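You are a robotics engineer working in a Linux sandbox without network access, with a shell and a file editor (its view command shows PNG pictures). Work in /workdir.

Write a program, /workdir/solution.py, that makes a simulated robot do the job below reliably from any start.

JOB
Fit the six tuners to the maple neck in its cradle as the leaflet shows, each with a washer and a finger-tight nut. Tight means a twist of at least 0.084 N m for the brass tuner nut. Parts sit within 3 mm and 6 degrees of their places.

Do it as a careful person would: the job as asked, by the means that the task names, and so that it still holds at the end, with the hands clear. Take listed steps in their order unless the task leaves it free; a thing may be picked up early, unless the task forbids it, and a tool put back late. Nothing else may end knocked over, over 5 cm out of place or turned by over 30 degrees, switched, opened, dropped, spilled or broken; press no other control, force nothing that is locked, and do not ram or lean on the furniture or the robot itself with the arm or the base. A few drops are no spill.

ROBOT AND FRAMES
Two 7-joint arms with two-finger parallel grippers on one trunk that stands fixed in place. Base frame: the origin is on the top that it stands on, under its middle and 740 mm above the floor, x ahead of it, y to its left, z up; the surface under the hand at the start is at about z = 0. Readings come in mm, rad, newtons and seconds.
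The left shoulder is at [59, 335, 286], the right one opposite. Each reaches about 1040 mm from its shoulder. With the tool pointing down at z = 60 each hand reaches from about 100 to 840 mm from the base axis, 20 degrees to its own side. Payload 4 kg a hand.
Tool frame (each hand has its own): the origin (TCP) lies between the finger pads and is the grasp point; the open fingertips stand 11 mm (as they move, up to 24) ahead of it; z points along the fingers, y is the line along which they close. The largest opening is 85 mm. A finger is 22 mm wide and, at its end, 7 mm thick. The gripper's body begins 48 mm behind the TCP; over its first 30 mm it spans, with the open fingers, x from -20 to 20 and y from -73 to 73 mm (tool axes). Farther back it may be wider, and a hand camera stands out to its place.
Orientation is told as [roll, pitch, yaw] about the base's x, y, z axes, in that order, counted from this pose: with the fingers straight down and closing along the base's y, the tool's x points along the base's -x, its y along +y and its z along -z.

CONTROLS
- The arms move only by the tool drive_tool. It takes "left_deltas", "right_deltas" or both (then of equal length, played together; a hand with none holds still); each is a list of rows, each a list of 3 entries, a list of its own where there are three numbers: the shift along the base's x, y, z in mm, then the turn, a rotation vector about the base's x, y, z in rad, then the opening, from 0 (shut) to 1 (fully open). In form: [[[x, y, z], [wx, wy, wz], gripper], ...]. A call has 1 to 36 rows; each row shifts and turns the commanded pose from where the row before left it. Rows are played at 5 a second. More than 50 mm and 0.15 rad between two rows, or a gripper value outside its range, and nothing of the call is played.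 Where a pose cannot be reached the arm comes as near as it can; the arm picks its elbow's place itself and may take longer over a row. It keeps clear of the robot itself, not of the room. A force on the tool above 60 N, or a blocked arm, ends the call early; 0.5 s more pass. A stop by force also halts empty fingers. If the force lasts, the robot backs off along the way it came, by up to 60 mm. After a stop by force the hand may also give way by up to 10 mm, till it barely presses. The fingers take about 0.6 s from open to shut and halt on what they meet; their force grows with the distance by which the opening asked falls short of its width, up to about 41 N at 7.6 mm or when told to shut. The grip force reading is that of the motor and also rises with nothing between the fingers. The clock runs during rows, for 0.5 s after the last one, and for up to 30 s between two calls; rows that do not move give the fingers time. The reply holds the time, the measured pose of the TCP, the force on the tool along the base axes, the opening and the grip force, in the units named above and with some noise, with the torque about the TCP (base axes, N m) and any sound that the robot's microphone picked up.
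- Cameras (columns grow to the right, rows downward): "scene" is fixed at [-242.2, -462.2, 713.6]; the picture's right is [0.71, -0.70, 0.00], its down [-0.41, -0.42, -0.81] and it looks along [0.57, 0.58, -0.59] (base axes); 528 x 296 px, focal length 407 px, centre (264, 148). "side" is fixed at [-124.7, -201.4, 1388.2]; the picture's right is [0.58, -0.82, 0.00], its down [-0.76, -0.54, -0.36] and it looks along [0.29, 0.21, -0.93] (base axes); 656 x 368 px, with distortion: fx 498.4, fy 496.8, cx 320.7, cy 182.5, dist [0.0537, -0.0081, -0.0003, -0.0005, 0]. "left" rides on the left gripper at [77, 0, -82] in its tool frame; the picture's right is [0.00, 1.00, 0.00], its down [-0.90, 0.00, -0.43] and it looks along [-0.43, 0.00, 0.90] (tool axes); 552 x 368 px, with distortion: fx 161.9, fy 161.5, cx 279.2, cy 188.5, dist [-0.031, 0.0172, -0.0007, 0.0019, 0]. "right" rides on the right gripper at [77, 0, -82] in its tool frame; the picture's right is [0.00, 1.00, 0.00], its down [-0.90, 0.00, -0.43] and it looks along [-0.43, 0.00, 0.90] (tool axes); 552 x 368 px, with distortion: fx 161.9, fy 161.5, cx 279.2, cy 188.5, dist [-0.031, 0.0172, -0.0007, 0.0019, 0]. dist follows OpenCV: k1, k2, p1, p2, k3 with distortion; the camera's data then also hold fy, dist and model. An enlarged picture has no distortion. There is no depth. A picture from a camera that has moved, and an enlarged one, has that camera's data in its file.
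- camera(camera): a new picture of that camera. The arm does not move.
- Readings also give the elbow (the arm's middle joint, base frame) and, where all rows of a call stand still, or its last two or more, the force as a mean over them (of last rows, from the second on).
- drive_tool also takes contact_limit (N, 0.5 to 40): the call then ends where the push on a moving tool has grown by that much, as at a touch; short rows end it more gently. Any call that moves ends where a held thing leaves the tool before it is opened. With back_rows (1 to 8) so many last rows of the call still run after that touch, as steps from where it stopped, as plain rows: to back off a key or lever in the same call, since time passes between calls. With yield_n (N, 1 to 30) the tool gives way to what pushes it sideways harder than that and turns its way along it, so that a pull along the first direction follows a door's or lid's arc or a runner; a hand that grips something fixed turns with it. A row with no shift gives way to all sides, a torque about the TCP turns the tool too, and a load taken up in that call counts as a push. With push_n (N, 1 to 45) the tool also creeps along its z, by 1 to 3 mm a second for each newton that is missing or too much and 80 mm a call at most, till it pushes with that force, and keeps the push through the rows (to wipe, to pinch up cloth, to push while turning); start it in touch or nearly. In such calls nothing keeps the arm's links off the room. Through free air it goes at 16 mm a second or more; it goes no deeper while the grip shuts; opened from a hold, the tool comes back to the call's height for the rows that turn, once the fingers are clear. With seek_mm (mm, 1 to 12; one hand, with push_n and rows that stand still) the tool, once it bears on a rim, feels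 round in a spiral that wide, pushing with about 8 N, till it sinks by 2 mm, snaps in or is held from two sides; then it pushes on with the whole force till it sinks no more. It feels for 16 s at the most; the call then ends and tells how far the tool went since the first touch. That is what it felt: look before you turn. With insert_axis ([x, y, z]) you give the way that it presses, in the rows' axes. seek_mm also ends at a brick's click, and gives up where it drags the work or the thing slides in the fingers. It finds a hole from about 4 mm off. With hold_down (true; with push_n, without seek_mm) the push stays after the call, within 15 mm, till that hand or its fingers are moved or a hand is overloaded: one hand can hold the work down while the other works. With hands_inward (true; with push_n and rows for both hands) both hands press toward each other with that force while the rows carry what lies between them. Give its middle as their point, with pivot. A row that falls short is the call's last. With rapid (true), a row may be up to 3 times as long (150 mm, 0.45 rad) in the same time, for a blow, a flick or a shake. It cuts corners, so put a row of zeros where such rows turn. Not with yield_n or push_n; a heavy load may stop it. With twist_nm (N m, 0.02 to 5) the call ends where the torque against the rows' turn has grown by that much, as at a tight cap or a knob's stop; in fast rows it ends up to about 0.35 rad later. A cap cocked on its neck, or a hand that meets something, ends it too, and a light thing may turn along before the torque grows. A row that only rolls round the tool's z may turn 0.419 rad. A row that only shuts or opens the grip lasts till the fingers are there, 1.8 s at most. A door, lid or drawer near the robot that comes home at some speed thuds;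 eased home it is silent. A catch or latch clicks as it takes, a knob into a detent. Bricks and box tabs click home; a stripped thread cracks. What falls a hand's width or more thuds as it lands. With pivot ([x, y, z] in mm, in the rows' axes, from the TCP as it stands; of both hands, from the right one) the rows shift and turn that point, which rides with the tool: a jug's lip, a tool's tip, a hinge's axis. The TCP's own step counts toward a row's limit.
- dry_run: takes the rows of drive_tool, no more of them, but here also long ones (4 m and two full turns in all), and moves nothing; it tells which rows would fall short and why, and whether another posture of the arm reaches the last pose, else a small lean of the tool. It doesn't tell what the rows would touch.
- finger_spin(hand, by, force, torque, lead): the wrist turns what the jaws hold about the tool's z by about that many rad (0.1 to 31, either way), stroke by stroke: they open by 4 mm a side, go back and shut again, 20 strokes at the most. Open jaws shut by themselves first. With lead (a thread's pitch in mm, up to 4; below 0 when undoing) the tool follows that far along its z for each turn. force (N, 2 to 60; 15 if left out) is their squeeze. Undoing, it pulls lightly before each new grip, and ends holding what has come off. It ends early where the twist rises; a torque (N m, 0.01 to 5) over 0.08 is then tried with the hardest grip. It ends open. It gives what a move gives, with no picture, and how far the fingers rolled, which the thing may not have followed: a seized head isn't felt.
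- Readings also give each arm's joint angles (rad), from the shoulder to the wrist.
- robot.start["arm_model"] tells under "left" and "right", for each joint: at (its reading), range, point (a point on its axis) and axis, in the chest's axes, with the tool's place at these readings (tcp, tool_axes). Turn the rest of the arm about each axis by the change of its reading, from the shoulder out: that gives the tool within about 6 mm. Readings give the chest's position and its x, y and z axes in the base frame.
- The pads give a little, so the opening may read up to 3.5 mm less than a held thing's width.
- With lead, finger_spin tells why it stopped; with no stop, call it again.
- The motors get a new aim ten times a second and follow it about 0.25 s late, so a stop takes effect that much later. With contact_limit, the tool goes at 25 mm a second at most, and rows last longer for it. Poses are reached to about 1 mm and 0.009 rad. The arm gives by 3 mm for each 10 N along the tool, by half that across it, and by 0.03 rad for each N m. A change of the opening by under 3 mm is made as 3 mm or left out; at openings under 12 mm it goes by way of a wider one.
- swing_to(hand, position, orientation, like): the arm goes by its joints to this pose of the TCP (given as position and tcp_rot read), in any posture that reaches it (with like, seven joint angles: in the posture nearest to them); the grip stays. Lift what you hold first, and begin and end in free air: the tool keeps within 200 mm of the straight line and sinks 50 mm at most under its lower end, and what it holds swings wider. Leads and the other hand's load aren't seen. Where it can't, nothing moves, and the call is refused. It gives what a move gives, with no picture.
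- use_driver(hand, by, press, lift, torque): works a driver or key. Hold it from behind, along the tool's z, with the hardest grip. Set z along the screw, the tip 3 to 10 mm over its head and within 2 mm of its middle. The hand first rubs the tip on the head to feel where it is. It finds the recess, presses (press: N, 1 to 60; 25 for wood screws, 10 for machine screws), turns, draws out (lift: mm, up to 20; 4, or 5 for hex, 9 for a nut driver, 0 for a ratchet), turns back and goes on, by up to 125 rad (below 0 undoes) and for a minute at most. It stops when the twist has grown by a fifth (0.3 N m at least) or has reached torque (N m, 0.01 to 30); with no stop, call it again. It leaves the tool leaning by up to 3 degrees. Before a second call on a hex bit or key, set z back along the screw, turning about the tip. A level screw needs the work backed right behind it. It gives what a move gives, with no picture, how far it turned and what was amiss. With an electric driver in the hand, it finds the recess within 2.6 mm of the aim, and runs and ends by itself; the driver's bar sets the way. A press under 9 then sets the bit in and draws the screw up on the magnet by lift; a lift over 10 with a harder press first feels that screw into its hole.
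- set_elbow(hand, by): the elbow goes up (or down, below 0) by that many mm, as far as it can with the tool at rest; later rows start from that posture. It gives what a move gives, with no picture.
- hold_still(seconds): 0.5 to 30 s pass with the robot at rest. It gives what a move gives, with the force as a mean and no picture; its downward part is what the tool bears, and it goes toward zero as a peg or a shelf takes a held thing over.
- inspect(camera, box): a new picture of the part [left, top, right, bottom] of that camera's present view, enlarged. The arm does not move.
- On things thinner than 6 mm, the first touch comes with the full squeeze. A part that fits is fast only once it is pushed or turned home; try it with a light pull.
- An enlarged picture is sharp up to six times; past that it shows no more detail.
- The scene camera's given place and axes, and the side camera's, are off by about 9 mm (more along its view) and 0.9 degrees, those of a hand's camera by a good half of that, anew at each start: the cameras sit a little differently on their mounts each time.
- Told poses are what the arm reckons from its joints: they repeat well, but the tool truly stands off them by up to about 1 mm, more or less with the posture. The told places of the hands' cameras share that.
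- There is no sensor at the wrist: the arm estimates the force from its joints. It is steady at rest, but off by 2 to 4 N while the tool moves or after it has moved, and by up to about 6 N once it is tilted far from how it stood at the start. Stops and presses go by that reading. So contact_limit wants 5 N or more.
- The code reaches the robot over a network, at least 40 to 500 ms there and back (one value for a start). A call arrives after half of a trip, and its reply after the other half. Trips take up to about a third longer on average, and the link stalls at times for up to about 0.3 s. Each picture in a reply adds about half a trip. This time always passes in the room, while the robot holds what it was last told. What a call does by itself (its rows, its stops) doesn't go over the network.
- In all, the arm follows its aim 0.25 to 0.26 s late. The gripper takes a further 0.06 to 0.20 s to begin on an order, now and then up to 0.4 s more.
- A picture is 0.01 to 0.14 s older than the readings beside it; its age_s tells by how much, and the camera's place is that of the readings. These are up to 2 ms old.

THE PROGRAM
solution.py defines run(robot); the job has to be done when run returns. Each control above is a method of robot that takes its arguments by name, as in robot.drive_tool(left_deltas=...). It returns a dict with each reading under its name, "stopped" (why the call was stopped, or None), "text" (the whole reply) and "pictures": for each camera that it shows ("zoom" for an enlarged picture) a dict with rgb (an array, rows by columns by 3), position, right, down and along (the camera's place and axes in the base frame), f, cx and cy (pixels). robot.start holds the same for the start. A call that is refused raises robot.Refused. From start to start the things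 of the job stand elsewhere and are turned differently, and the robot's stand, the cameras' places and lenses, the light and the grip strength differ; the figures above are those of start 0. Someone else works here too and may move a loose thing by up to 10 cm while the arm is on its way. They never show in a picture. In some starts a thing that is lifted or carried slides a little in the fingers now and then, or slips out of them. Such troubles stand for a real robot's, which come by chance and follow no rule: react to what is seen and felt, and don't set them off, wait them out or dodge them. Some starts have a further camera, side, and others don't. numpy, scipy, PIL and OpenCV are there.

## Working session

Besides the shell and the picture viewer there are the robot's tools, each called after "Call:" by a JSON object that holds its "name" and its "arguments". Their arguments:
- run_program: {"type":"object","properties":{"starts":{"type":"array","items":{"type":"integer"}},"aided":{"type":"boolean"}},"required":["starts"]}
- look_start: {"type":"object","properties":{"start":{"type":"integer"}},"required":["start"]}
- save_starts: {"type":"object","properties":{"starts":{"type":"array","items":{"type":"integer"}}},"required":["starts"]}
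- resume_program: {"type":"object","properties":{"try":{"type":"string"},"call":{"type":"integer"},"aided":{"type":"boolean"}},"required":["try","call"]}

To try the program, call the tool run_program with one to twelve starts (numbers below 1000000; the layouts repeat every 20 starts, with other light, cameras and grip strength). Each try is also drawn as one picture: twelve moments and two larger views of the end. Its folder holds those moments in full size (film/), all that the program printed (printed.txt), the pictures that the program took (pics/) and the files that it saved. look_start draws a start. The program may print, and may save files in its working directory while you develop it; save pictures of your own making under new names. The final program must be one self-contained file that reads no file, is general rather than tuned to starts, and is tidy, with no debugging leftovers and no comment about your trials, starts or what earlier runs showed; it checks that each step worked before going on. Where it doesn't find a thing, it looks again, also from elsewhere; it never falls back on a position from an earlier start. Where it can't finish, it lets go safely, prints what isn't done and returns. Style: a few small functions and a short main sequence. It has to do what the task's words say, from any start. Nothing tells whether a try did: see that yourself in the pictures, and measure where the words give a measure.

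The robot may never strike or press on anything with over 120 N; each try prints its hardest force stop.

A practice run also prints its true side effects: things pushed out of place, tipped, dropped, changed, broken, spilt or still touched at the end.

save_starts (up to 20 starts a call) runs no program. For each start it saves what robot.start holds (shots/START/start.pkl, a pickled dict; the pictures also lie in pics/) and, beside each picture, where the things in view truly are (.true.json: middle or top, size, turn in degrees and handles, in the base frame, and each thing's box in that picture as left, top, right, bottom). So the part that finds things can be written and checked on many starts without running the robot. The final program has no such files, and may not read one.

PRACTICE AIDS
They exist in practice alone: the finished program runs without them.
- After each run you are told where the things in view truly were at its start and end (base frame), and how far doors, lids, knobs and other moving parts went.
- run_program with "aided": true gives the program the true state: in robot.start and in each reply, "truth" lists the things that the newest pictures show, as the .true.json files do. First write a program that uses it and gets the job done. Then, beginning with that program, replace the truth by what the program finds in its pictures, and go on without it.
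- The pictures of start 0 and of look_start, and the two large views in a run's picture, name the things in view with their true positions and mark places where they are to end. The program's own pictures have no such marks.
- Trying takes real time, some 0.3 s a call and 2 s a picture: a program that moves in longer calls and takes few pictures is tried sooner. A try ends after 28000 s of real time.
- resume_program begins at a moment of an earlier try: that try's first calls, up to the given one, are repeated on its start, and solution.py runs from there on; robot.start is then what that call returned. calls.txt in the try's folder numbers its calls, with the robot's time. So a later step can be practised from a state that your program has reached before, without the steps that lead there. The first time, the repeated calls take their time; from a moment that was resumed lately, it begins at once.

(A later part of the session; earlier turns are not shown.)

```bash
cd /workdir; cat src/e_bench.py src/f_find.py src/g_tuners.py
```

```text
# ---------------------------------------------------------------- the bench

COLUMN = 58.  # radius of the robot's columns, with room to spare
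MAST = -40., 0., 900.  # the top of the one that carries its head
# boxes round the things, each in its own frame: lowest corner, highest corner
CRADLE = ((-43, -545, -20), (43, 89, -11.5)), ((-43, -68, -20), (43, 70, 0)), ((-43, -530, -20), (43, -468, 14))
NECK = ((-37, -86, -40), (37, 81, 0)), ((-28, -540, -40), (28, -86, 14))
RACK = [((-37.5, -125, -22), (37.5, 125, -10))] + [
    ((x - 7, y - 7, -22), (x + 7, y + 7, 4.4)) for x in (-21, 21) for y in range(-100, 101, 40)]
NEXT_BENCH = ((-900, 440, -20), (900, 1500, 150)), ((240, 440, -20), (900, 1500, 480))  # as seen from the nest
TUNER = ((-4.5, -4.5, -14), (4.5, 4.5, 45)), ((-8, -16, -14), (44, 16, 12))


class Bench:
    """The robot and what it has found out about the things in front of it."""

    def __init__(self, robot):
        self.robot, self.readings = robot, robot.start
        self.left, self.right = self.arms = Arm(self, 'left'), Arm(self, 'right')
        self.latest = self.left  # the arm that was last put to work
        self.nest = self.neck = self.rack = None
        self.loose, self.seated = [], {}
        self.leaflet = 420., np.inf  # where its foot is, and how far it runs to the left

    def call(self, control, **details):
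        try:
            return getattr(self.robot, control)(**details)
        except self.robot.Refused as refusal:
            raise Trouble(f'the robot refused a call ({refusal})') from None

    def boxes(self):
        """What stands on the mat, as (pose, lowest corner, highest corner)."""
        things = [(tuner, TUNER) for tuner in [found.pose for found in self.loose] + list(self.seated.values())]
        if self.nest is not None:
            things += [(self.nest, CRADLE), (self.neck, NECK), (self.rack, RACK), (pose(*self.nest[:3, 3]), NEXT_BENCH)]
        return [(frame, *box) for frame, parts in things for box in parts]

    def gaps(self, points, level=-np.inf):
        """The distance from each point to the nearest thing that stands on the bench, higher than level."""
        x, y, z = np.transpose(points)
        foot, end = self.leaflet
        gaps = [foot + 160 - x, np.hypot(np.maximum(foot + .38 * z - x, 0), np.maximum(y - end, 0))]
        for top in (self.left.shoulder, self.right.shoulder, MAST):
            gaps.append(norm([x - top[0], y - top[1], np.maximum(z - top[2], 0)], axis=0) - COLUMN)
        boxes = [(frame, low, high) for frame, low, high in self.boxes() if frame[2, 3] + high[2] > level]
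        if boxes:
            frames, low, high = (np.array(column)[:, None] for column in zip(*boxes))
            within = (points - frames[..., :3, 3]) @ frames[:, 0, :3, :3]
            gaps.extend(norm(within - np.clip(within, low, high), axis=2))
        return np.min(gaps, 0)

    def bare_spots(self, near):
        """Bare places on the left part of the mat, the nearest first."""
        spots = place(self.nest, list(itertools.product(range(-210, 300, 30), range(-90, 301, 30), [-10])))
        spots = spots[(self.gaps(spots) > 50) & (spots[:, 0] > 0)] * [1, 1, 0]
        return sorted(spots, key=lambda spot: norm(spot - near))

    def drive(self, paths, **options):
        """Plays a path for each arm; gives the reason if that was stopped."""
        for first in range(0, len(next(iter(paths.values()))), 36):
            rows = {f'{arm.side}_deltas': arm.rows(path[first:first + 36]) for arm, path in paths.items()}
            self.readings = self.call('drive_tool', **rows, **options)
            stopped, held_up = self.readings['stopped'], False
            for arm, path in paths.items():
                arm.aim = path[first:first + 36][-1]
                if stopped or arm.miss(arm.aim) > 5:
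                    arm.aim, held_up = arm.pose, True
            if stopped and 'left the tool' in stopped:
                raise Trouble('a part slipped out of the fingers')
            if held_up:
                return stopped

    def shift(self, arms, by, stride=40., **options):
        way = straight(pose(), pose(*by), stride)
        return self.drive({arm: [step @ arm.aim for step in way] for arm in arms}, **options)

    def use(self, arm):
        """Takes the other arm out of the way."""
        for other in self.arms:
            if other is not arm and other.outward * other.polar(other.aim)[1] < 60 * DEG:
                other.park()
        self.latest = arm
        return arm


def cheapest(options, cost, works):
    """The cheapest of the options that work, or None."""
    return next(filter(works, sorted(options, key=cost)), None)


def look(arm, point, height, size, heading=None):
    """Takes a picture of point from about straight above, with the TCP at height."""
    def over(heading, tilt):
        frame = tool((0, 0, 0), heading, tilt)
        frame[2, 3] = height
        eye = (frame @ arm.mount)[:3, 3]
        return moved(frame, (*(point - eye - frame[:3, 2] * (point - eye)[2] / frame[2, 2])[:2], 0))

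    def cost(frame):
        turn = abs(arm.polar(frame) - arm.polar(arm.aim))[3] if heading is None else -np.cos(yaw_of(frame) - heading)
        return 7 * abs(tilt_of(frame)) + turn

    frame = cheapest([over(h, t * DEG) for h in HEADINGS for t in (0, -15, 15, -30, 30)], cost, arm.may_reach)
    if frame is None:
        raise Trouble('a place on the mat cannot be looked at')
    arm.bench.use(arm).travel(frame)
    return arm.view(point, size)


def plan(bench, thing, grips, goals, arms=None):
    """The arm, the grip and the goal for taking a thing to one of the goals, or None."""
    def cost(option):
        arm, grip = option
        room = bench.gaps(place(thing @ grip, [(0, -20, 14), (0, 20, 14)])).min()
        return 4 * lean(thing @ grip @ FLIP) + .5 * np.cos(yaw_of(grip)) + max(0, 12 - room) + (arm is bench.right)

    for arm, grip in sorted(itertools.product(arms or bench.arms, grips), key=cost):
        if arm.may_reach(thing @ grip):
            for goal in itertools.islice((goal for goal in goals if arm.may_reach(goal @ grip)), 2):
                if arm.reaches(thing @ grip, goal @ grip):
                    return arm, grip, goal


def clear_away(arm):
    """Takes a held part to just over a bare place on the mat."""
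    grip = moved(arm.aim, UP * 75 - arm.aim[:3, 3])
    goals = (pose(*spot, yaw) @ grip for spot in arm.bench.bare_spots(arm.aim[:3, 3]) for yaw in HEADINGS[::6])
    for goal in itertools.islice(filter(arm.may_reach, goals), 4):
        with suppress(Trouble):
            return arm.travel(goal)


def let_go(bench):
    """Sets down what the hands hold, a small part on the bare mat, and raises them."""
    holders = [arm for arm in bench.arms if arm.opening == 0 and arm.width > 2]
    for arm in holders:
        if arm.width < 30:
            clear_away(arm)
    with suppress(Trouble):
        if holders:
            bench.shift(holders, UP * (15 - min(arm.aim[2, 3] for arm in holders)), 3, contact_limit=8)
    for arm in bench.arms:
        arm.opening = min(max(arm.opening, arm.width + 12), FULL)
    bench.drive({arm: [arm.aim] for arm in bench.arms})
    for arm in bench.arms:
        arm.drive(straight(arm.aim, moved(arm.aim, UP * max(0, CRUISE - arm.aim[2, 3]))))


def succeeds(step, bench, *details):
    """Tries a step; if there is trouble, it says so and frees the hands."""
    try:
        step(bench, *details)
        return True
    except Trouble as trouble:
        print(f'Setback: {trouble}.')
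        print('#', bench.robot.n, bench.readings['t'])  #D
        let_go(bench)
        return False

# ---------------------------------------------------------------- finding things

ON_MAT = np.array([3, 3, 0, .1, 0, 0])  # how far a fit may go from its start
NEARLY = np.array([2, 2, 1, .005, 0, 0])
UPRIGHT = np.array([2, 2, .2, .1, .003, .003])
FREELY = np.array([3, 3, 3, .1, .1, .1])
BODIES = {tuner_body(side): side for side in (TREBLE, BASS)}
TUNERS = {side: tuner_shape(side) for side in (TREBLE, BASS)}
CELLS = [np.array([x, y, 7.]) for x in range(-20, 600, 130) for y in range(-130, 1000, 130)]
CORNERS = list(itertools.product((-70, 70), (-70, 70), [0]))  # of a cell
LOOKS = None, 2., 4.  # the headings from which to look: the handiest, then others


def turned(frame, degrees):
    return [frame @ pose(yaw=angle * DEG) for angle in degrees]


def find(view, shape, guesses, reach=9., spread=NEARLY):
    """The best match for a shape within reach of the guessed poses."""
    level = pose(*place(guesses[0], shape(view.eye(guesses[0]))[:, 0]).mean(0))
    found = search(view, [(shape, guess) for guess in guesses], level, reach)
    return fit(view, shape, found[0].pose, spread) if found else Sighting(0, guesses[0], shape)


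def find_tuners(view, point, reach, count=1):
    """Upright tuners within reach of point."""
    level = pose(*point[:2], 7)
    guesses = [(body, guess @ pose(-18, 0, -7)) for body in BODIES for guess in turned(level, range(0, 360, 6))]
    found = [fit(view, TUNERS[BODIES[match.shape]], match.pose, ON_MAT)
             for match in search(view, guesses, level, reach, count) if match.score > .33]
    return sorted(found, key=score_of, reverse=True)


def sweep(arm, start, heading):
    """Looks the mat over, outward from start; yields each cell with a picture of it."""
    cells = [cell for cell in CELLS if 70 < norm((cell - arm.shoulder)[:2]) < 720]
    while cells:
        first = min(cells, key=lambda cell: norm(cell[:2] - start[:2]))
        near = [cell for cell in cells if norm(cell - first) < 200]
        shown = [first]
        with suppress(Trouble):
            view = look(arm, (first + 2 * np.mean(near, 0)) / 3, 275, 400, heading)
            shown += [cell for cell in cells if cell is not first and view.shows(view.pixels(pose(*cell), CORNERS)).all()]
            yield from ((cell, view) for cell in shown)
        cells = [cell for cell in cells if not any(cell is other for other in shown)]


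def better(old, new, least):
    return new if new.score > (old.score if old else least) else old


def survey(bench):
    """Finds the nest, the neck, the rack and the tuners."""
    nest = neck = rack = None
    for heading in LOOKS:
        for cell, view in sweep(bench.left, np.array([250., 0.]), heading):
            nest = better(nest, find(view, nest_shape, turned(pose(*cell[:2], 20), range(-12, 13, 3)), 95, ON_MAT), .6)
            neck = better(neck, find(view, head_shape, turned(pose(*cell[:2], 14.5), range(-30, 31, 3)), 95, ON_MAT), .7)
            rack = better(rack, find(view, rack_shape, turned(pose(*cell[:2], 21.6), range(-14, 15)), 95, ON_MAT), .6)
            note_tuners(bench, find_tuners(view, cell, 95, 3))
        if nest and neck and rack and len(bench.loose) >= 6:
            bench.nest, bench.neck, bench.rack = nest.pose, neck.pose, rack.pose
            bench.leaflet = neck.pose[0, 3] + 58, nest.pose[1, 3] + 70
            return
    raise Trouble('the cradle, the neck, the rack or a tuner is not to be seen')


def find_again(bench, name, shape, frame, size):
    """Finds a large thing afresh, from high up and then from right over it."""
    bench.left.opening = FULL
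    for heading in LOOKS:
        with suppress(Trouble):
            view = look(bench.left, frame[:3, 3], 275, 480, heading)
            rough = find(view, shape, turned(frame, np.arange(-42, 43, 1.5)), 125, ON_MAT)
            view = look(bench.left, rough.pose[:3, 3], 220, size, heading)
            seen = find(view, shape, turned(rough.pose, (-1, 0, 1)), 50, ON_MAT)
            print('   again %.2f %.2f' % (rough.score, seen.score), six(inv(frame) @ seen.pose))  #D
            if seen.score > .6:
                return seen.pose
    raise Trouble(f'the {name} is not to be seen')


def hunt(bench, near, spot, is_new=bool, size=110):
    """Looks for a lost part, outward from near. spot gives the matches round a point in a picture."""
    arm = bench.left
    arm.opening = FULL
    cells = [np.array([x, y, 0]) + (*near[:2], 10) for x in range(-780, 781, 130) for y in range(-780, 781, 130)]
    cells = [cell for cell in cells if -200 < cell[0] < bench.leaflet[0] + 110 and cell[1] < bench.nest[1, 3] + 420
             and norm((cell - arm.shoulder)[:2]) < 740]
    for heading, cell in itertools.product((None, 2.), sorted(cells, key=lambda cell: norm(cell[:2] - near[:2]))):
        with suppress(Trouble):
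            for rough in filter(is_new, spot(look(arm, cell, 200, 240, heading), cell, 95, .45)):
                point = middle_of(rough)
                close = list(filter(is_new, spot(look(arm, point, size, size), point, 15, .55)))
                print('   hunt %.2f' % rough.score, six(rough.pose), *['%.2f %s' % (c.score, six(c.pose)) for c in close[:1]])  #D
                if close:
                    return close[0]
    raise Trouble('a part is lost')


def middle_of(sighting):
    return place(sighting.pose, sighting.shape(np.array([50., 60., 200.]))[:, 0].mean(0))


def distinct(sightings, least, distance=25.):
    """The good sightings, best first, and of those in one place only the best."""
    best = []
    for seen in sorted(sightings, key=score_of, reverse=True):
        if seen.score > least and all(norm(middle_of(seen) - middle_of(other)) > distance for other in best):
            best.append(seen)
    return best


def note_tuners(bench, sightings):
    for new in sightings:
        twins = [old for old in bench.loose if apart(old.pose @ pose(18), new.pose @ pose(18)) < 22]
        if new.score > max([.54] + [old.score for old in twins]):
            bench.loose = [old for old in bench.loose if not any(old is twin for twin in twins)] + [new]



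# ---------------------------------------------------------------- tuners

POST_OPENING = 26.
POST_GRIPS = [tool((0, 0, 13 + 11 * abs(np.sin(tilt * DEG))), heading, tilt * DEG)
              for heading in HEADINGS for tilt in (0, 9, -9, 15, -15, 21, -21, 27, -27, 33, -33)]
SEATING_GRIPS = [grip for grip in POST_GRIPS if np.cos(yaw_of(grip)) < .3]  # the camera sees the key
RESTS = (12, 0, 90, 0), (12, 0, 100, 0), (-9, 0, -90, -6.5), (-9, 0, -107, -4), (0, -90, 0, 0), (0, -100, 0, 0)
FALLEN = [(fallen_shape(side, face), resting(side, *angles)) for side in (TREBLE, BASS) for face, *angles in RESTS]
NUDGES = [(0, 0), (.6, 0), (0, .7), (0, -.7), (-.7, 0), (.8, .8), (.8, -.8), (-.8, .8), (-.8, -.8), (1.4, 0)]


def stands_at(tuner, goal):
    """Whether a sighting shows the tuner upright at goal."""
    ends = [(0, 0, 0), (0, 0, 45), (35, 0, 0)]
    return tuner.score > .5 and norm(place(tuner.pose, ends) - place(goal, ends), axis=1).max() < 3.3


def sight_tuner(view, shape, guess):
    """A closer look at a tuner that may lean."""
    leans = [(0, 0), (.25, 0), (-.25, 0), (0, .25), (0, -.25)]
    found = [find(view, shape, [guess @ pose(0, 0, 12, 0, *by) @ pose(z=-12)], 9, FREELY) for by in leans]
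    return max(found, key=lambda seen: seen.score - .15 * lean(inv(guess) @ seen.pose))


def sight_held(view, shape, guess):
    """A look at a tuner in the fingers, which may have slid."""
    kept, slid = find(view, shape, [guess], 9, UPRIGHT), sight_tuner(view, shape, guess)
    return slid if slid.score > kept.score + .06 else kept


def spot_tuners(view, point, reach, least):
    """Tuners near point, standing or fallen, on the mat or on something."""
    found, standing = [], [(body, resting(side, 0, 0, 0)) for body, side in BODIES.items()]
    for rests, floor in itertools.product((standing, FALLEN[:4] + FALLEN[6:10], FALLEN[4:6] + FALLEN[10:]), (0, 15)):
        level = pose(*point[:2], floor)
        guesses = [(shape, guess @ rest) for shape, rest in rests for guess in turned(level, range(0, 360, 6))]
        for match in search(view, guesses, moved(level, UP * 10), reach, 3):
            if match.shape not in BODIES:
                found.append(fit(view, match.shape, match.pose, FREELY))
            elif floor:
                found.append(sight_tuner(view, TUNERS[BODIES[match.shape]], match.pose))
            else:
                seen = fit(view, TUNERS[BODIES[match.shape]], match.pose, ON_MAT)
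                found.append(seen._replace(score=seen.score + .06))
    return distinct(found, least)


def count_tuners(bench, near):
    """Checks which pockets are filled, and looks for the tuners that are missing."""
    def is_new(seen):
        known = [tuner.pose for tuner in bench.loose] + list(bench.seated.values())
        return all(apart(seen.pose @ pose(*MIDDLE), tuner @ pose(*MIDDLE)) > 18 for tuner in known)

    bench.left.opening = FULL
    view = look(bench.left, bench.nest[:3, 3], 130, 170)
    nest = find(view, nest_shape, [bench.nest], 9, ON_MAT)
    if nest.score > .4:
        bench.nest = nest.pose
    bench.seated = {key: pocket for key, pocket in pockets(bench).items()
                    if stands_at(sight_tuner(view, TUNERS[key[0]], pocket), pocket)}
    print('count: nest %.2f' % nest.score, list(bench.seated), len(bench.loose))  #D
    while len(bench.seated) + len(bench.loose) < 6:
        tuner = hunt(bench, near, spot_tuners, is_new)
        filled = {key: pocket for key, pocket in pockets(bench).items()
                  if tuner.shape is TUNERS[key[0]] and stands_at(tuner, pocket)}
        bench.seated.update(filled)
        bench.loose += [] if filled else [tuner]


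def pockets(bench):
    return {key: bench.nest @ seat for key, seat in SEATS.items()}


def take_tuner(arm, tuner, grip):
    """Grips the tuner by its post; gives its pose in the hand."""
    arm.opening = POST_OPENING
    arm.bench.use(arm).travel(moved(tuner.pose @ grip, UP * 45))
    on_mat = abs(tuner.pose[2, 3]) + lean(tuner.pose) < .01
    seen = find(arm.view(place(tuner.pose, MIDDLE), 90), tuner.shape, [tuner.pose], 12, ON_MAT if on_mat else NEARLY)
    print('   pick %.2f' % seen.score, six(inv(tuner.pose) @ seen.pose))  #D
    if seen.score < .3:
        raise Trouble('a tuner is not where it was')
    goal = seen.pose @ grip
    arm.move(moved(goal, UP * 36))
    if arm.drive(straight(arm.aim, goal, 4 if on_mat else 1.4), contact_limit=10) and arm.pose[2, 3] > goal[2, 3] + 5:
        raise Trouble('the fingers met something beside a tuner')
    held = inv(arm.pose) @ seen.pose
    arm.grip(0)
    print('   width', arm.width)  #D
    if not 3.5 < arm.width < 11:
        raise Trouble('the fingers missed a tuner')
    return held


def seat_tuner(arm, shape, held, pocket):
    """Carries the tuner to its pocket and lowers it in."""
    bench, aim = arm.bench, pocket
    arm.travel(moved(pocket @ inv(held), UP * 12))
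    for nudge in NUDGES:
        view = arm.view(pocket[:3, 3], 130)
        seen = sight_held(view, shape, arm.pose @ held)
        nest = find(view, nest_shape, [bench.nest])
        print('   in hand %.2f' % seen.score, six(inv(arm.pose @ held) @ seen.pose), 'nest %.2f' % nest.score, six(inv(bench.nest) @ nest.pose)[:3])  #D
        if seen.score < .28:
            raise Trouble('a tuner has slid in the fingers')
        held = inv(arm.pose) @ seen.pose
        if nest.score > .4:
            aim = nest.pose @ inv(bench.nest) @ pocket
        arm.move(aim @ pose(*nudge, 9) @ inv(held))
        short = arm.feel(aim @ pose(*nudge, -2) @ inv(held))
        print('   short %.1f' % short)  #D
        if short < 4.8:
            break
        arm.rise(6)
    else:
        raise Trouble('a tuner does not go into its pocket')
    arm.grip(POST_OPENING)
    arm.rise(45)
    seen = sight_tuner(arm.view(place(pocket, MIDDLE), 90), shape, aim)
    print('   set %.2f' % seen.score, six(inv(aim) @ seen.pose))  #D
    if not stands_at(seen, aim):
        raise Trouble('a tuner does not stand in its pocket')


def fetch(bench, tuner):
    """Grabs a tuner by its housing, any way round, and leaves it where there is more room."""
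    housing = pose(*place(tuner.pose, (2, 0, 5.5)))
    grips = [moved(grip, UP * -17) for grip in POST_GRIPS]
    roomy = [spot for spot in bench.bare_spots(housing[:3, 3]) if norm((spot - bench.left.shoulder)[:2]) > 270]
    chosen = plan(bench, housing, grips, [pose(*spot[:2], 22, yaw) for spot in roomy for yaw in HEADINGS[::3]])
    if not chosen:
        raise Trouble('a tuner is out of reach')
    arm, grip, goal = chosen
    print('fetch', six(tuner.pose), arm.side, tsix(housing @ grip), '->', tsix(goal @ grip))  #D
    arm.opening = 42
    bench.use(arm).travel(moved(housing @ grip, UP * 45))
    arm.feel(housing @ grip)
    arm.grip(0)
    arm.travel(moved(goal @ grip, UP * 20))
    arm.feel(moved(goal @ grip, UP * -15))
    arm.grip(50)
    arm.rise(45)


def restand(bench, tuner, grips, goals):
    """Stands the tuner at one of the goals on the mat."""
    chosen = plan(bench, tuner.pose, grips, goals)
    if not chosen:
        return fetch(bench, tuner)
    arm, grip, goal = chosen
    print('restand', six(tuner.pose), arm.side, tsix(tuner.pose @ grip), '->', tsix(goal @ grip))  #D
    aim = goal @ inv(take_tuner(arm, tuner, grip))
    arm.travel(moved(aim, UP * 12))
    print('   short %.1f' % arm.feel(moved(aim, UP * -6)))  #D
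    arm.feel(moved(aim, UP * -6))  #F
    arm.grip(POST_OPENING)
    arm.rise(45)


def set_upright(bench, tuner):
    """Takes a fallen tuner across its post, and tips it up till it drops onto its base."""
    post = tuner.pose[:3, 2]
    bearing = np.arctan2(post[1], post[0])
    grips = [inv(tuner.pose) @ tool(place(tuner.pose, (0, 0, 16 + 11 * np.cos(tilt))) + UP * (11 * np.sin(tilt) - 7),
                                    bearing + np.pi * (way < 0), way * tilt)
             for tilt in np.arange(0, 61, 10) * DEG for way in (1, -1)]
    tipped = pose(pitch=15 * DEG - lean(tuner.pose)) @ pose(yaw=-bearing) @ tuner.pose
    tipped[:3, 3] = UP * 3
    spots = bench.bare_spots(tuner.pose[:3, 3])
    restand(bench, tuner, grips, [pose(*spot, bearing + yaw) @ tipped for spot in spots[::2] for yaw in HEADINGS[::2]])


def stopovers(bench, goals):
    """Places on the mat from which a tuner can be taken to one of the goals."""
    seatings = [(arm, grip) for grip in sorted(SEATING_GRIPS, key=lambda grip: abs(tilt_of(grip)))
                for arm in bench.arms if any(arm.may_reach(goal @ grip) for goal in goals)][:8]
    stops = [pose(*spot, yaw) for spot in bench.bare_spots(bench.nest[:3, 3])[:60] for yaw in HEADINGS[::4]]
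    return [stop for stop in stops if sum(arm.may_reach(stop @ grip) for arm, grip in seatings) > len(seatings) / 2]


def fit_tuner(bench, tuner):
    """Takes the tuner to a pocket, or else to where it can be gripped better."""
    if tuner.shape not in TUNERS.values():
        return set_upright(bench, tuner)
    free = {key: pocket for key, pocket in pockets(bench).items()
            if tuner.shape is TUNERS[key[0]] and key not in bench.seated}
    chosen = plan(bench, tuner.pose, SEATING_GRIPS, free.values())
    if not chosen:
        return restand(bench, tuner, POST_GRIPS, stopovers(bench, free.values()))
    arm, grip, pocket = chosen
    print('tuner', six(tuner.pose)[:4], arm.side, tsix(grip)[3:5], six(pocket)[:4])  #D
    seat_tuner(arm, tuner.shape, take_tuner(arm, tuner, grip), pocket)
    bench.seated.update({key: pocket for key in free if free[key] is pocket})


def fit_tuners(bench):
    count_tuners(bench, bench.nest[:3, 3])
    for _ in range(18):
        if len(bench.seated) == 6:
            return
        bench.loose.sort(key=lambda tuner: (tuner.shape in TUNERS.values(), apart(tuner.pose, bench.nest)))
        succeeds(fit_tuner, bench, bench.loose.pop(0))
        if len(bench.seated) + len(bench.loose) < 6 or not bench.loose:
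            count_tuners(bench, bench.latest.aim[:3, 3])
    raise Trouble('a tuner cannot be brought into its pocket')
```

```bash
cd /workdir; cat src/h_neck.py src/i_rings.py src/j_strays.py
```

```text
# ---------------------------------------------------------------- the neck

NECK_LIFT = 80.  # the headstock's face is this high while the neck is carried
IN_HANDS = np.array([2, 2, 2, .01, .01, .01])


def neck_grip(y, heading, tilt):
    width, depth = (74, 11) if y > -90 else (48, 6)
    return tool((0, y, 11 * abs(np.sin(tilt * DEG)) - depth), heading * DEG, tilt * DEG, width)


HEAD_GRIPS = [neck_grip(-21, -90, tilt) for tilt in range(-15, 16, 5)] + [
    neck_grip(y, -90, tilt) for y in range(-110, -201, -30) for tilt in range(20, 36, 5)]
HEEL_GRIPS = [neck_grip(y, heading, tilt)
              for y in range(-440, -279, 40) for heading in (90, -90) for tilt in range(-24, 25, 12)]


def lifted(neck):
    return moved(neck, UP * (NECK_LIFT - neck[2, 3]))


def cradled(nest):
    """The neck's pose in the cradle."""
    return nest @ pose(0, 1.5, 19.5)


def plan_neck(bench):
    """A grip for each hand, with which both can take the neck all the way."""
    stops = [bench.neck, *straight(lifted(bench.neck), lifted(cradled(bench.nest)), 60), cradled(bench.nest)]

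    def cost(grips):
        head, heel = grips
        return (heel[1, 3] - 2 * head[1, 3]) / 100 + 2 * abs(tilt_of(head)) + 3 * abs(tilt_of(heel))

    def works(grips):
        head, heel = (place(grip, HULL[:, :3]) for grip in grips)
        if (norm(head[:, None] - heel, axis=2) - HULL[:, 3:] - HULL[:, 3]).min() < 45:
            return False
        return not any(arm.strain(stop @ grip) for stop in stops for arm, grip in zip(bench.arms, grips))

    grips = cheapest(itertools.product(HEAD_GRIPS, HEEL_GRIPS), cost, works)
    if grips is None:
        raise Trouble('the neck is out of reach')
    return grips


def carry(bench, neck, goal, stride=25., **options):
    """Moves both hands so that the neck between them goes from its pose to goal."""
    way = straight(neck, goal, stride)
    return bench.drive({arm: [step @ inv(neck) @ arm.aim for step in way] for arm in bench.arms}, **options)


def both_grip(bench, opening):
    for arm in bench.arms:
        arm.opening = opening
    bench.drive({arm: [arm.aim] for arm in bench.arms})


def sight_neck(bench):
    """Finds the neck on the mat afresh, since it may have been moved."""
    head = find_again(bench, 'neck', head_shape, pose(*bench.neck[:2, 3], 14.5), 200)
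    view = look(bench.left, place(head, (0, -120, 0)), 200, 330, 0.)
    seen = fit(view, neck_shape, find(view, head_shape, [head]).pose, ON_MAT)
    print('neck %.2f' % seen.score, six(seen.pose), six(inv(bench.neck) @ seen.pose))  #D
    bench.neck = seen.pose


def aim_at_posts(bench, grip):
    """Looks at the nest as the left hand will stand over it; gives the neck's goal."""
    left = bench.use(bench.left)
    left.travel(lifted(cradled(bench.nest)) @ grip)
    nest = find(left.view(bench.nest[:3, 3], 170), nest_shape, [bench.nest])
    print('   nest %.2f' % nest.score, six(inv(bench.nest) @ nest.pose))  #D
    return cradled(nest.pose if nest.score > .35 else bench.nest)


def take_neck(bench, grips):
    """Grips the neck with both hands; gives its pose in the left one."""
    left, hands = bench.left, dict(zip(bench.arms, grips))
    for arm, grip in hands.items():
        arm.opening = FULL
        arm.travel(moved(bench.neck @ grip, UP * 45))
    seen = find(left.view(place(bench.neck, (0, -20, 0)), 170), head_shape, [bench.neck])
    print('   neck near %.2f' % seen.score, six(inv(bench.neck) @ seen.pose))  #D
    if seen.score < .5:
        raise Trouble('the neck is not where it was')
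    for arm, grip in hands.items():
        arm.move(moved(seen.pose @ grip, UP * 30))
    bench.shift(hands, UP * -30, 5, contact_limit=10)
    if max(arm.miss(seen.pose @ grip) for arm, grip in hands.items()) > 4:
        raise Trouble('the fingers met something beside the neck')
    held = inv(left.pose) @ seen.pose
    both_grip(bench, 0)
    print('   widths', left.width, bench.right.width)  #D
    if not all(38 < arm.width < 80 for arm in hands):
        raise Trouble('the fingers missed the neck')
    return held


def lower_neck(bench, held, goal):
    """Lowers the held neck over the posts; tells whether it went all the way."""
    left = bench.left
    for height, stop in ((NECK_LIFT - goal[2, 3], 20), (20, -4)):
        seen = find(left.view(place(goal, (0, 0, height)), 150), head_shape, [left.pose @ held], 9, IN_HANDS)
        print('   in hand %.2f' % seen.score, six(inv(left.pose @ held) @ seen.pose))  #D
        if seen.score < .4:
            raise Trouble('the neck has slid in the fingers')
        held = inv(left.pose) @ seen.pose
        carry(bench, left.aim @ held, moved(goal, UP * (height - 3)))
        carry(bench, moved(goal, UP * (height - 3)), moved(goal, UP * stop), 1.5, contact_limit=12)
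        print('   down', six(inv(goal) @ left.pose @ held))  #D
        if (left.pose @ held - goal)[2, 3] > max(stop, 0) + 2.5:
            carry(bench, left.aim @ held, lifted(left.aim @ held), 5)
            return False
    return True


def move_neck(bench):
    sight_neck(bench)
    left, grips = bench.left, plan_neck(bench)
    print('   grips', tsix(grips[0]), tsix(grips[1]))  #D
    goal = aim_at_posts(bench, grips[0])
    held = take_neck(bench, grips)
    origin = left.aim @ held
    carry(bench, origin, lifted(origin))
    carry(bench, lifted(origin), lifted(goal))
    if not any(lower_neck(bench, held, goal @ pose(*nudge)) for nudge in NUDGES[:5]):
        carry(bench, left.aim @ held, lifted(origin))
        raise Trouble('the neck does not go over the posts')
    both_grip(bench, FULL)
    bench.shift(bench.arms, UP * 60)
    bench.neck = goal


def fit_neck(bench):
    for _ in range(4):
        if succeeds(move_neck, bench):
            break
        fit_tuners(bench)
    else:
        raise Trouble('the neck cannot be brought into the cradle')
    goal = cradled(bench.nest)
    seen = find(look(bench.left, goal[:3, 3], 150, 170), posts_shape, [goal], 9, IN_HANDS)
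    print('   set %.2f' % seen.score, six(inv(goal) @ seen.pose))  #D
    if seen.score < .3 or norm((seen.pose - goal)[:3, 3]) > 4:
        raise Trouble('the neck does not lie in the cradle')
    bench.neck = moved(goal, (seen.pose - goal)[:3, 3])


# ---------------------------------------------------------------- washers and nuts

POST_TOP = 19.5  # above the headstock's face
TILTS = np.array([0, 4, -4, 8, -8, 12, -12, 16, -16, 21, -21]) * DEG
Kind = namedtuple('Kind', 'name shape size thickness peg seat release play least grips')  # heights are the top face's
WASHERS = Kind('washer', washer_shape, size=16., thickness=1.6, peg=-21, seat=1.6, release=5.4, play=2., least=.3,
               grips=[tool((0, 0, -4.5), heading, tilt, 16) for heading in HEADINGS[::4] for tilt in TILTS])
NUTS = Kind('nut', nut_shape, size=13., thickness=6., peg=21, seat=7.6, release=14., play=11., least=.36,
            grips=[tool((0, 0, -5.5), heading, tilt, 13) for heading in HEADINGS[::4] for tilt in TILTS])
JUTTING = WASHERS._replace(  # a washer that juts over an edge; its x points inward
    release=9.5, grips=[pose(-6, 0, -1.6, 0, tilt) @ tool((-11, 0, -6.4), heading, 0, 16)
                        for tilt in TILTS if tilt > -.1 for heading in (np.pi, 0)])
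IN_FINGERS = np.array([2, 1, .3, .03, .01, .003])
ON_POST = np.array([.5, .5, 1, .2, 0, 0])


def pegs(bench, kind):
    return [bench.rack @ pose(kind.peg, y, kind.thickness - WASHERS.thickness) for y in range(-100, 101, 40)]


def foot_of(neck, hole):
    """The place where a post leaves the headstock."""
    return pose(*place(neck, (*hole, 0)))


def over_post(kind, foot):
    """The poses in which a washer or a nut may be let go."""
    return [foot @ pose(0, 0, kind.release, heading) for heading in HEADINGS]


def sight_posts(bench, view):
    """The neck as this picture shows it."""
    seen = find(view, posts_shape, [bench.neck], 4)
    print('   neck %.2f' % seen.score, six(inv(bench.neck) @ seen.pose)[:3])  #D
    return seen.pose if seen.score > .25 else bench.neck


def sight_on_post(arm, kind, hole):
    """A look at the washer or nut on a post."""
    view = arm.view(place(arm.bench.neck, (*hole, 8)), 90)
    foot = foot_of(sight_posts(arm.bench, view), hole)
    heights, turns = ((0, 2.5, 5, 7.5), (0, 20, 40)) if kind is NUTS else ((0, 4, 8), (0,))
    seen = max((fit(view, kind.shape, foot @ pose(0, 0, kind.seat + z, turn * DEG), ON_POST, 1)
                for z in heights for turn in turns), key=score_of)
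    print('   %s on post %.2f' % (kind.name, seen.score), six(inv(foot @ pose(z=kind.seat)) @ seen.pose)[:4])  #D
    return seen, seen.pose[2, 3] - foot[2, 3] - kind.seat


def take_ring(arm, kind, ring, grip):
    """Picks a washer or a nut up; gives its pose in the hand."""
    arm.opening = kind.size + 11
    arm.bench.use(arm).travel(moved(ring @ grip, UP * 22))
    seen = find(arm.view(ring[:3, 3], 70), kind.shape, [ring], 9, ON_MAT)
    print('   pick %.2f' % seen.score, six(inv(ring) @ seen.pose)[:4])  #D
    if seen.score < .3:
        raise Trouble(f'a {kind.name} is not where it was')
    goal = seen.pose @ grip
    arm.move(moved(goal, UP * 12))
    arm.feel(goal)
    if kind is JUTTING:
        arm.feel(moved(goal, 8 * ring[:3, 0]), 5)
    held = inv(arm.pose) @ seen.pose
    arm.grip(0)
    print('   width', arm.width, six(inv(grip) @ inv(held))[:3])  #D
    if abs(arm.width - kind.size) > 3.5:
        raise Trouble(f'the fingers missed a {kind.name}')
    return held


def put_ring(arm, kind, held, goal):
    """Lowers a held washer or nut over its post, down to goal, and lets go."""
    bench = arm.bench
    hover = POST_TOP + 13 + kind.seat - kind.release
    arm.travel(moved(goal @ inv(held), UP * hover))
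    for nudge in NUDGES[:5]:
        view = arm.view(place(goal, (0, 0, 15)), 110)
        seen = find(view, kind.shape, [arm.pose @ held], 6, IN_FINGERS)
        print('   in hand %.2f' % seen.score, six(inv(arm.pose @ held) @ seen.pose)[:3])  #D
        if seen.score < .4:
            raise Trouble(f'a {kind.name} has slid in the fingers')
        held = inv(arm.pose) @ seen.pose
        aim = moved(goal, (sight_posts(bench, view) - bench.neck)[:3, 3]) @ pose(*nudge) @ inv(held)
        arm.move(moved(aim, UP * (hover - 10)))
        short = arm.feel(aim)
        print('   short %.1f' % short)  #D
        if short < 4.5:
            arm.grip(kind.size + 8)
            arm.rise(25)
            return
        arm.move(moved(aim, UP * hover))
    raise Trouble(f'a {kind.name} does not go over its post')


def fit_ring(bench, kind, ring, hole):
    foot = foot_of(bench.neck, hole)
    kind, ring = make_ready(bench, kind, ring, foot)
    chosen = plan(bench, ring, kind.grips, over_post(kind, foot))
    if not chosen:
        raise Trouble(f'a {kind.name} is out of reach')
    arm, grip, goal = chosen
    print(kind.name, hole, arm.side, tsix(grip)[3:5], six(goal)[:4], bench.robot.n, bench.readings['t'])  #D
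    put_ring(arm, kind, take_ring(arm, kind, ring, grip), goal)
    if not is_on_post(arm, kind, hole):
        raise Trouble(f'a {kind.name} is not to be seen on its post')


def is_on_post(arm, kind, hole):
    seen, gap = sight_on_post(arm, kind, hole)
    return seen.score > kind.least and gap < kind.play


def look_at_post(bench, hole):
    """Brings the left hand's camera to where it has a clear view of a post."""
    arm, foot = bench.left, foot_of(bench.neck, hole)
    stands = [foot @ tool((0, 0, 30), heading, tilt) for tilt in TILTS for heading in HEADINGS]
    stand = cheapest(stands, lambda stand: abs(tilt_of(stand)) + .1 * np.cos(arm.polar(stand)[3]), arm.may_reach)
    if stand is None:
        raise Trouble('a post cannot be looked at')
    arm.opening = 40
    bench.use(arm).travel(stand)
    return arm


def fit_rings(bench, kind):
    """Brings a washer, or a nut, onto each post."""
    bare, spares = list(HOLES), pegs(bench, kind)
    for _ in range(14):
        if succeeds(fit_ring, bench, kind, spares.pop(0), bare[0]):
            bare.pop(0)
        else:
            near = bench.latest.aim[:3, 3]
            bare = [hole for hole in bare if not is_on_post(look_at_post(bench, hole), kind, hole)]
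            if len(spares) < len(bare):
                spares.insert(0, find_stray(bench, kind, near, spares))
        if not bare:
            return
    raise Trouble(f'a {kind.name} cannot be brought onto its post')


def fit_washers(bench):
    bench.rack = find_again(bench, 'rack', rack_shape, bench.rack, 330)
    fit_rings(bench, WASHERS)


# ---------------------------------------------------------------- dropped washers and nuts
# A flat washer is too thin to be pinched, so it is first dragged till it juts over an edge.

Top = namedtuple('Top', 'pose half')  # a level rectangle: its middle, and half its width and length
ANY_HEIGHT = np.array([2, 2, 6, .1, 0, 0])
ACROSS = np.array([2, 0, 0, .02, 0, 0])
FINGERS = np.array([(x, y, z) for x in (-11, -4, 4, 11) for y in (-6.7, 0, 6.7) for z in (23.7, 14, 4)]
                   + list(itertools.product((-9, 0, 9), (-14, 14), (4, -10))))  # points on the shut fingers
HOOKS = [pose(0, 0, 0, heading, 13 * DEG, roll * DEG) @ tool((-9.5, 5 * np.sign(roll), 0), 0, 0, 0)
         for heading in HEADINGS for roll in (13, -13, 25, -25)]  # a corner of the shut fingers is at the origin


def find_stray(bench, kind, near, spares):
    """Looks for a washer or a nut that is not where it should be."""
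    known = spares + [foot_of(bench.neck, hole) for hole in HOLES] + ([] if kind is NUTS else pegs(bench, NUTS))

    def spot(view, point, reach, least):
        levels = [pose(*point[:2], z) for z in (4, 19, 42)]
        found = [fit(view, kind.shape, match.pose, ANY_HEIGHT) for level in levels
                 for match in search(view, [(kind.shape, guess) for guess in turned(level, range(0, 60, 10))], level, reach, 8)]
        return distinct(found, least + .1, 12)

    return hunt(bench, near, spot, lambda seen: all(apart(seen.pose, ring) > 9 for ring in known), 90).pose


def top_under(bench, point):
    """The top of the neck or of the board that a thing at point lies on, or None."""
    for frame, (low, high) in zip((bench.neck, bench.neck, bench.rack, bench.nest), (*NECK, RACK[0], CRADLE[0])):
        top = Top(frame @ pose(*np.add(low, high)[:2] / 2, high[2]), np.subtract(high, low)[:2] / 2)
        if (abs(place(inv(top.pose), point)[:2]) < top.half).all():
            return top


def find_table(bench):
    """The part of the table that belongs to this job, from its near edge on."""
    guess = pose(*bench.left.shoulder[:2] + (-170, 220))
    bench.left.opening = FULL
    for heading in LOOKS:
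        view = look(bench.left, guess[:3, 3], 200, 330, heading)
        edge = find(view, long_edge_shape, turned(guess, range(-6, 7, 2)), 110, ACROSS)
        print('   table %.2f' % edge.score, six(edge.pose))  #D
        if edge.score > .15:
            return Top(edge.pose @ pose(400, (bench.nest - edge.pose)[1, 3] - 70), np.array([400, 490]))
    raise Trouble('the edge of the table is not to be seen')


def ledges_of(bench, top, goals):
    """Places on a top's long edges from which a jutting washer can be taken to a goal; x points inward."""
    def works(ledge):
        return bench.gaps(place(ledge, [(-12, -15, 0), (-12, 15, 0)]), top.pose[2, 3] - 7).min() > 11.5 and any(
            arm.may_reach(ledge @ pose(0, -12) @ grip, ledge @ pose(0, 12) @ grip) for arm, grip in holds)

    holds = [(arm, grip) for arm in bench.arms for grip in JUTTING.grips
             if any(arm.may_reach(goal @ grip) for goal in goals)]
    width, length = top.half
    along = np.arange(20 - length, length - 19, 8)
    return list(filter(works, (side @ pose(-width, y) for side in turned(top.pose, (0, 180)) for y in along)))


def route_to_edge(bench, top, start, ledges):
    """Points along a roomy way over a top, from start to just short of a ledge; and that ledge."""
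    ticks = [np.linspace(9 - half, half - 9, int(half / 2)) for half in top.half]
    cells = KDTree(place(top.pose, list(itertools.product(*ticks, [0]))))
    toll = 1 + (30 / np.maximum(bench.gaps(cells.data + UP, top.pose[2, 3] + 2) - 5, .5)) ** 2
    graph = cells.sparse_distance_matrix(cells, 9.5, output_type='coo_matrix')
    graph.data *= toll[graph.row] + toll[graph.col]
    ends = cells.query([ledge[:3, 3] for ledge in ledges])[1]
    _, onward, _ = dijkstra(graph, indices=ends, min_only=True, return_predecessors=True)
    route = [cells.query(start)[1]]
    while onward[route[-1]] >= 0:
        route.append(onward[route[-1]])
    return np.array([start, *cells.data[route[1:]]]), ledges[list(ends).index(route[-1])]


def hook_for(bench, route, hooks):
    """The arm and the hook that can follow a route the farthest, and that part of the route."""
    options = []
    for hook in hooks:
        points = route[:, None] + place(hook, FINGERS)
        room = bench.gaps(points.reshape(-1, 3), route[0, 2] + 2).reshape(len(route), -1).min(1)
        for arm in bench.arms:
            hitches = (i for i, point in enumerate(route) if room[i] < .5 or not arm.may_reach(moved(hook, point)))
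            part = route[:next(hitches, None)]
            if len(part) > 1:
                drawn = np.diff(part, axis=0)  # a hook holds best toward where it leans
                worth = norm(drawn, axis=1).sum() - 1.5 * drawn.sum(0) @ hook[:3, 2]
                options.append((worth * min(room[:len(part)].min(), 4), arm, hook, part))
    for _, arm, hook, part in sorted(options, key=lambda option: -option[0]):
        if arm.reaches(moved(hook, part[0]), then=[moved(hook, point) for point in part[1:]]):
            print('   hook', arm.side, tsix(hook)[3:], len(part), len(route), part[-1])  #D
            return arm, hook, part
    raise Trouble('a washer is out of reach')


def sight_flat(arm, hook, point):
    """Looks at a flat washer near point from over its hook; gives the picture and where the washer is."""
    arm.bench.use(arm).grip(40)
    arm.travel(moved(hook, point + UP * 38))
    view = arm.view(point, 90)
    seen = find(view, washer_shape, [pose(*point + UP * WASHERS.thickness)], 12, ON_MAT)
    print('   flat %.2f' % seen.score, seen.pose[:3, 3] - point)  #D
    if seen.score < .3:
        raise Trouble('a washer is not where it was')
    return view, seen.pose[:3, 3] - UP * WASHERS.thickness


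def drag(arm, hook, route):
    """Hooks the washer at the start of a route and draws it along; gives where it ends."""
    arm.grip(0)
    arm.move(moved(hook, route[0] + UP * 8))
    short = arm.feel(moved(hook, route[0] - UP * 4), 6)
    if short < 6:
        arm.drive([moved(hook, point + UP * (short - 5.2)) for point in route], contact_limit=15)
    end = np.r_[(arm.pose - hook)[:2, 3], route[0, 2]]
    print('   dragged %.1f' % short, end - route[-1], arm.reading('force'))  #D
    arm.rise(38)
    return end


def jut_out(bench, point, ledge):
    """Draws a washer that is near a ledge on, till its middle is just inside the edge; gives its pose."""
    outward = -ledge[:3, 0]
    hooks = [hook for hook in HOOKS if -hook[:3, 2] @ outward > .25]
    arm, hook, _ = hook_for(bench, np.array([point, point + outward * place(inv(ledge), point)[0]]), hooks)
    for margin in (2.4, 1.8, 1.2, .8, .5, .5):
        view, point = sight_flat(arm, hook, point)
        edge = find(view, edge_shape, [ledge @ pose(0, place(inv(ledge), point)[1])], 6, ACROSS)
        inside = place(inv(edge.pose), point)[0]
        print('   edge %.2f inside %.1f' % (edge.score, inside), six(inv(ledge) @ edge.pose))  #D
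        if inside < 3.3:
            return moved(edge.pose, point + UP * WASHERS.thickness - edge.pose[:3, 3])
        point = drag(arm, hook, np.linspace(point, point + outward * (inside - margin), 8))
    raise Trouble('a washer does not get to an edge')


def bring_to_edge(bench, point, goals):
    top = top_under(bench, point) or find_table(bench)
    point, ledges, hooks = np.r_[point[:2], top.pose[2, 3]], ledges_of(bench, top, goals), HOOKS
    for _ in range(16 if ledges else 0):
        route, ledge = route_to_edge(bench, top, point, ledges)
        if len(route) < 3:
            return jut_out(bench, point, ledge)
        arm, hook, route = hook_for(bench, route, hooks)
        _, route[0] = sight_flat(arm, hook, point)
        _, point = sight_flat(arm, hook, drag(arm, hook, route))
        stuck = norm(point - route[0]) < 3
        hooks = [other for other in hooks if norm(turn_between(other, hook)) > .3] if stuck else HOOKS
    raise Trouble('a washer does not get to an edge')


def make_ready(bench, kind, ring, foot):
    """Sees to it that a washer or a nut can be gripped and taken to a post; gives how, and its pose."""
    for peg in pegs(bench, kind):
        if apart(ring, peg) < 3:
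            return kind, moved(ring, (peg - ring)[:3, 3])
    if kind is WASHERS:
        return JUTTING, bring_to_edge(bench, ring[:3, 3], over_post(JUTTING, foot))
    top = top_under(bench, ring[:3, 3])
    return kind, moved(ring, UP * ((top.pose[2, 3] if top else 0) + kind.thickness - ring[2, 3]))
```

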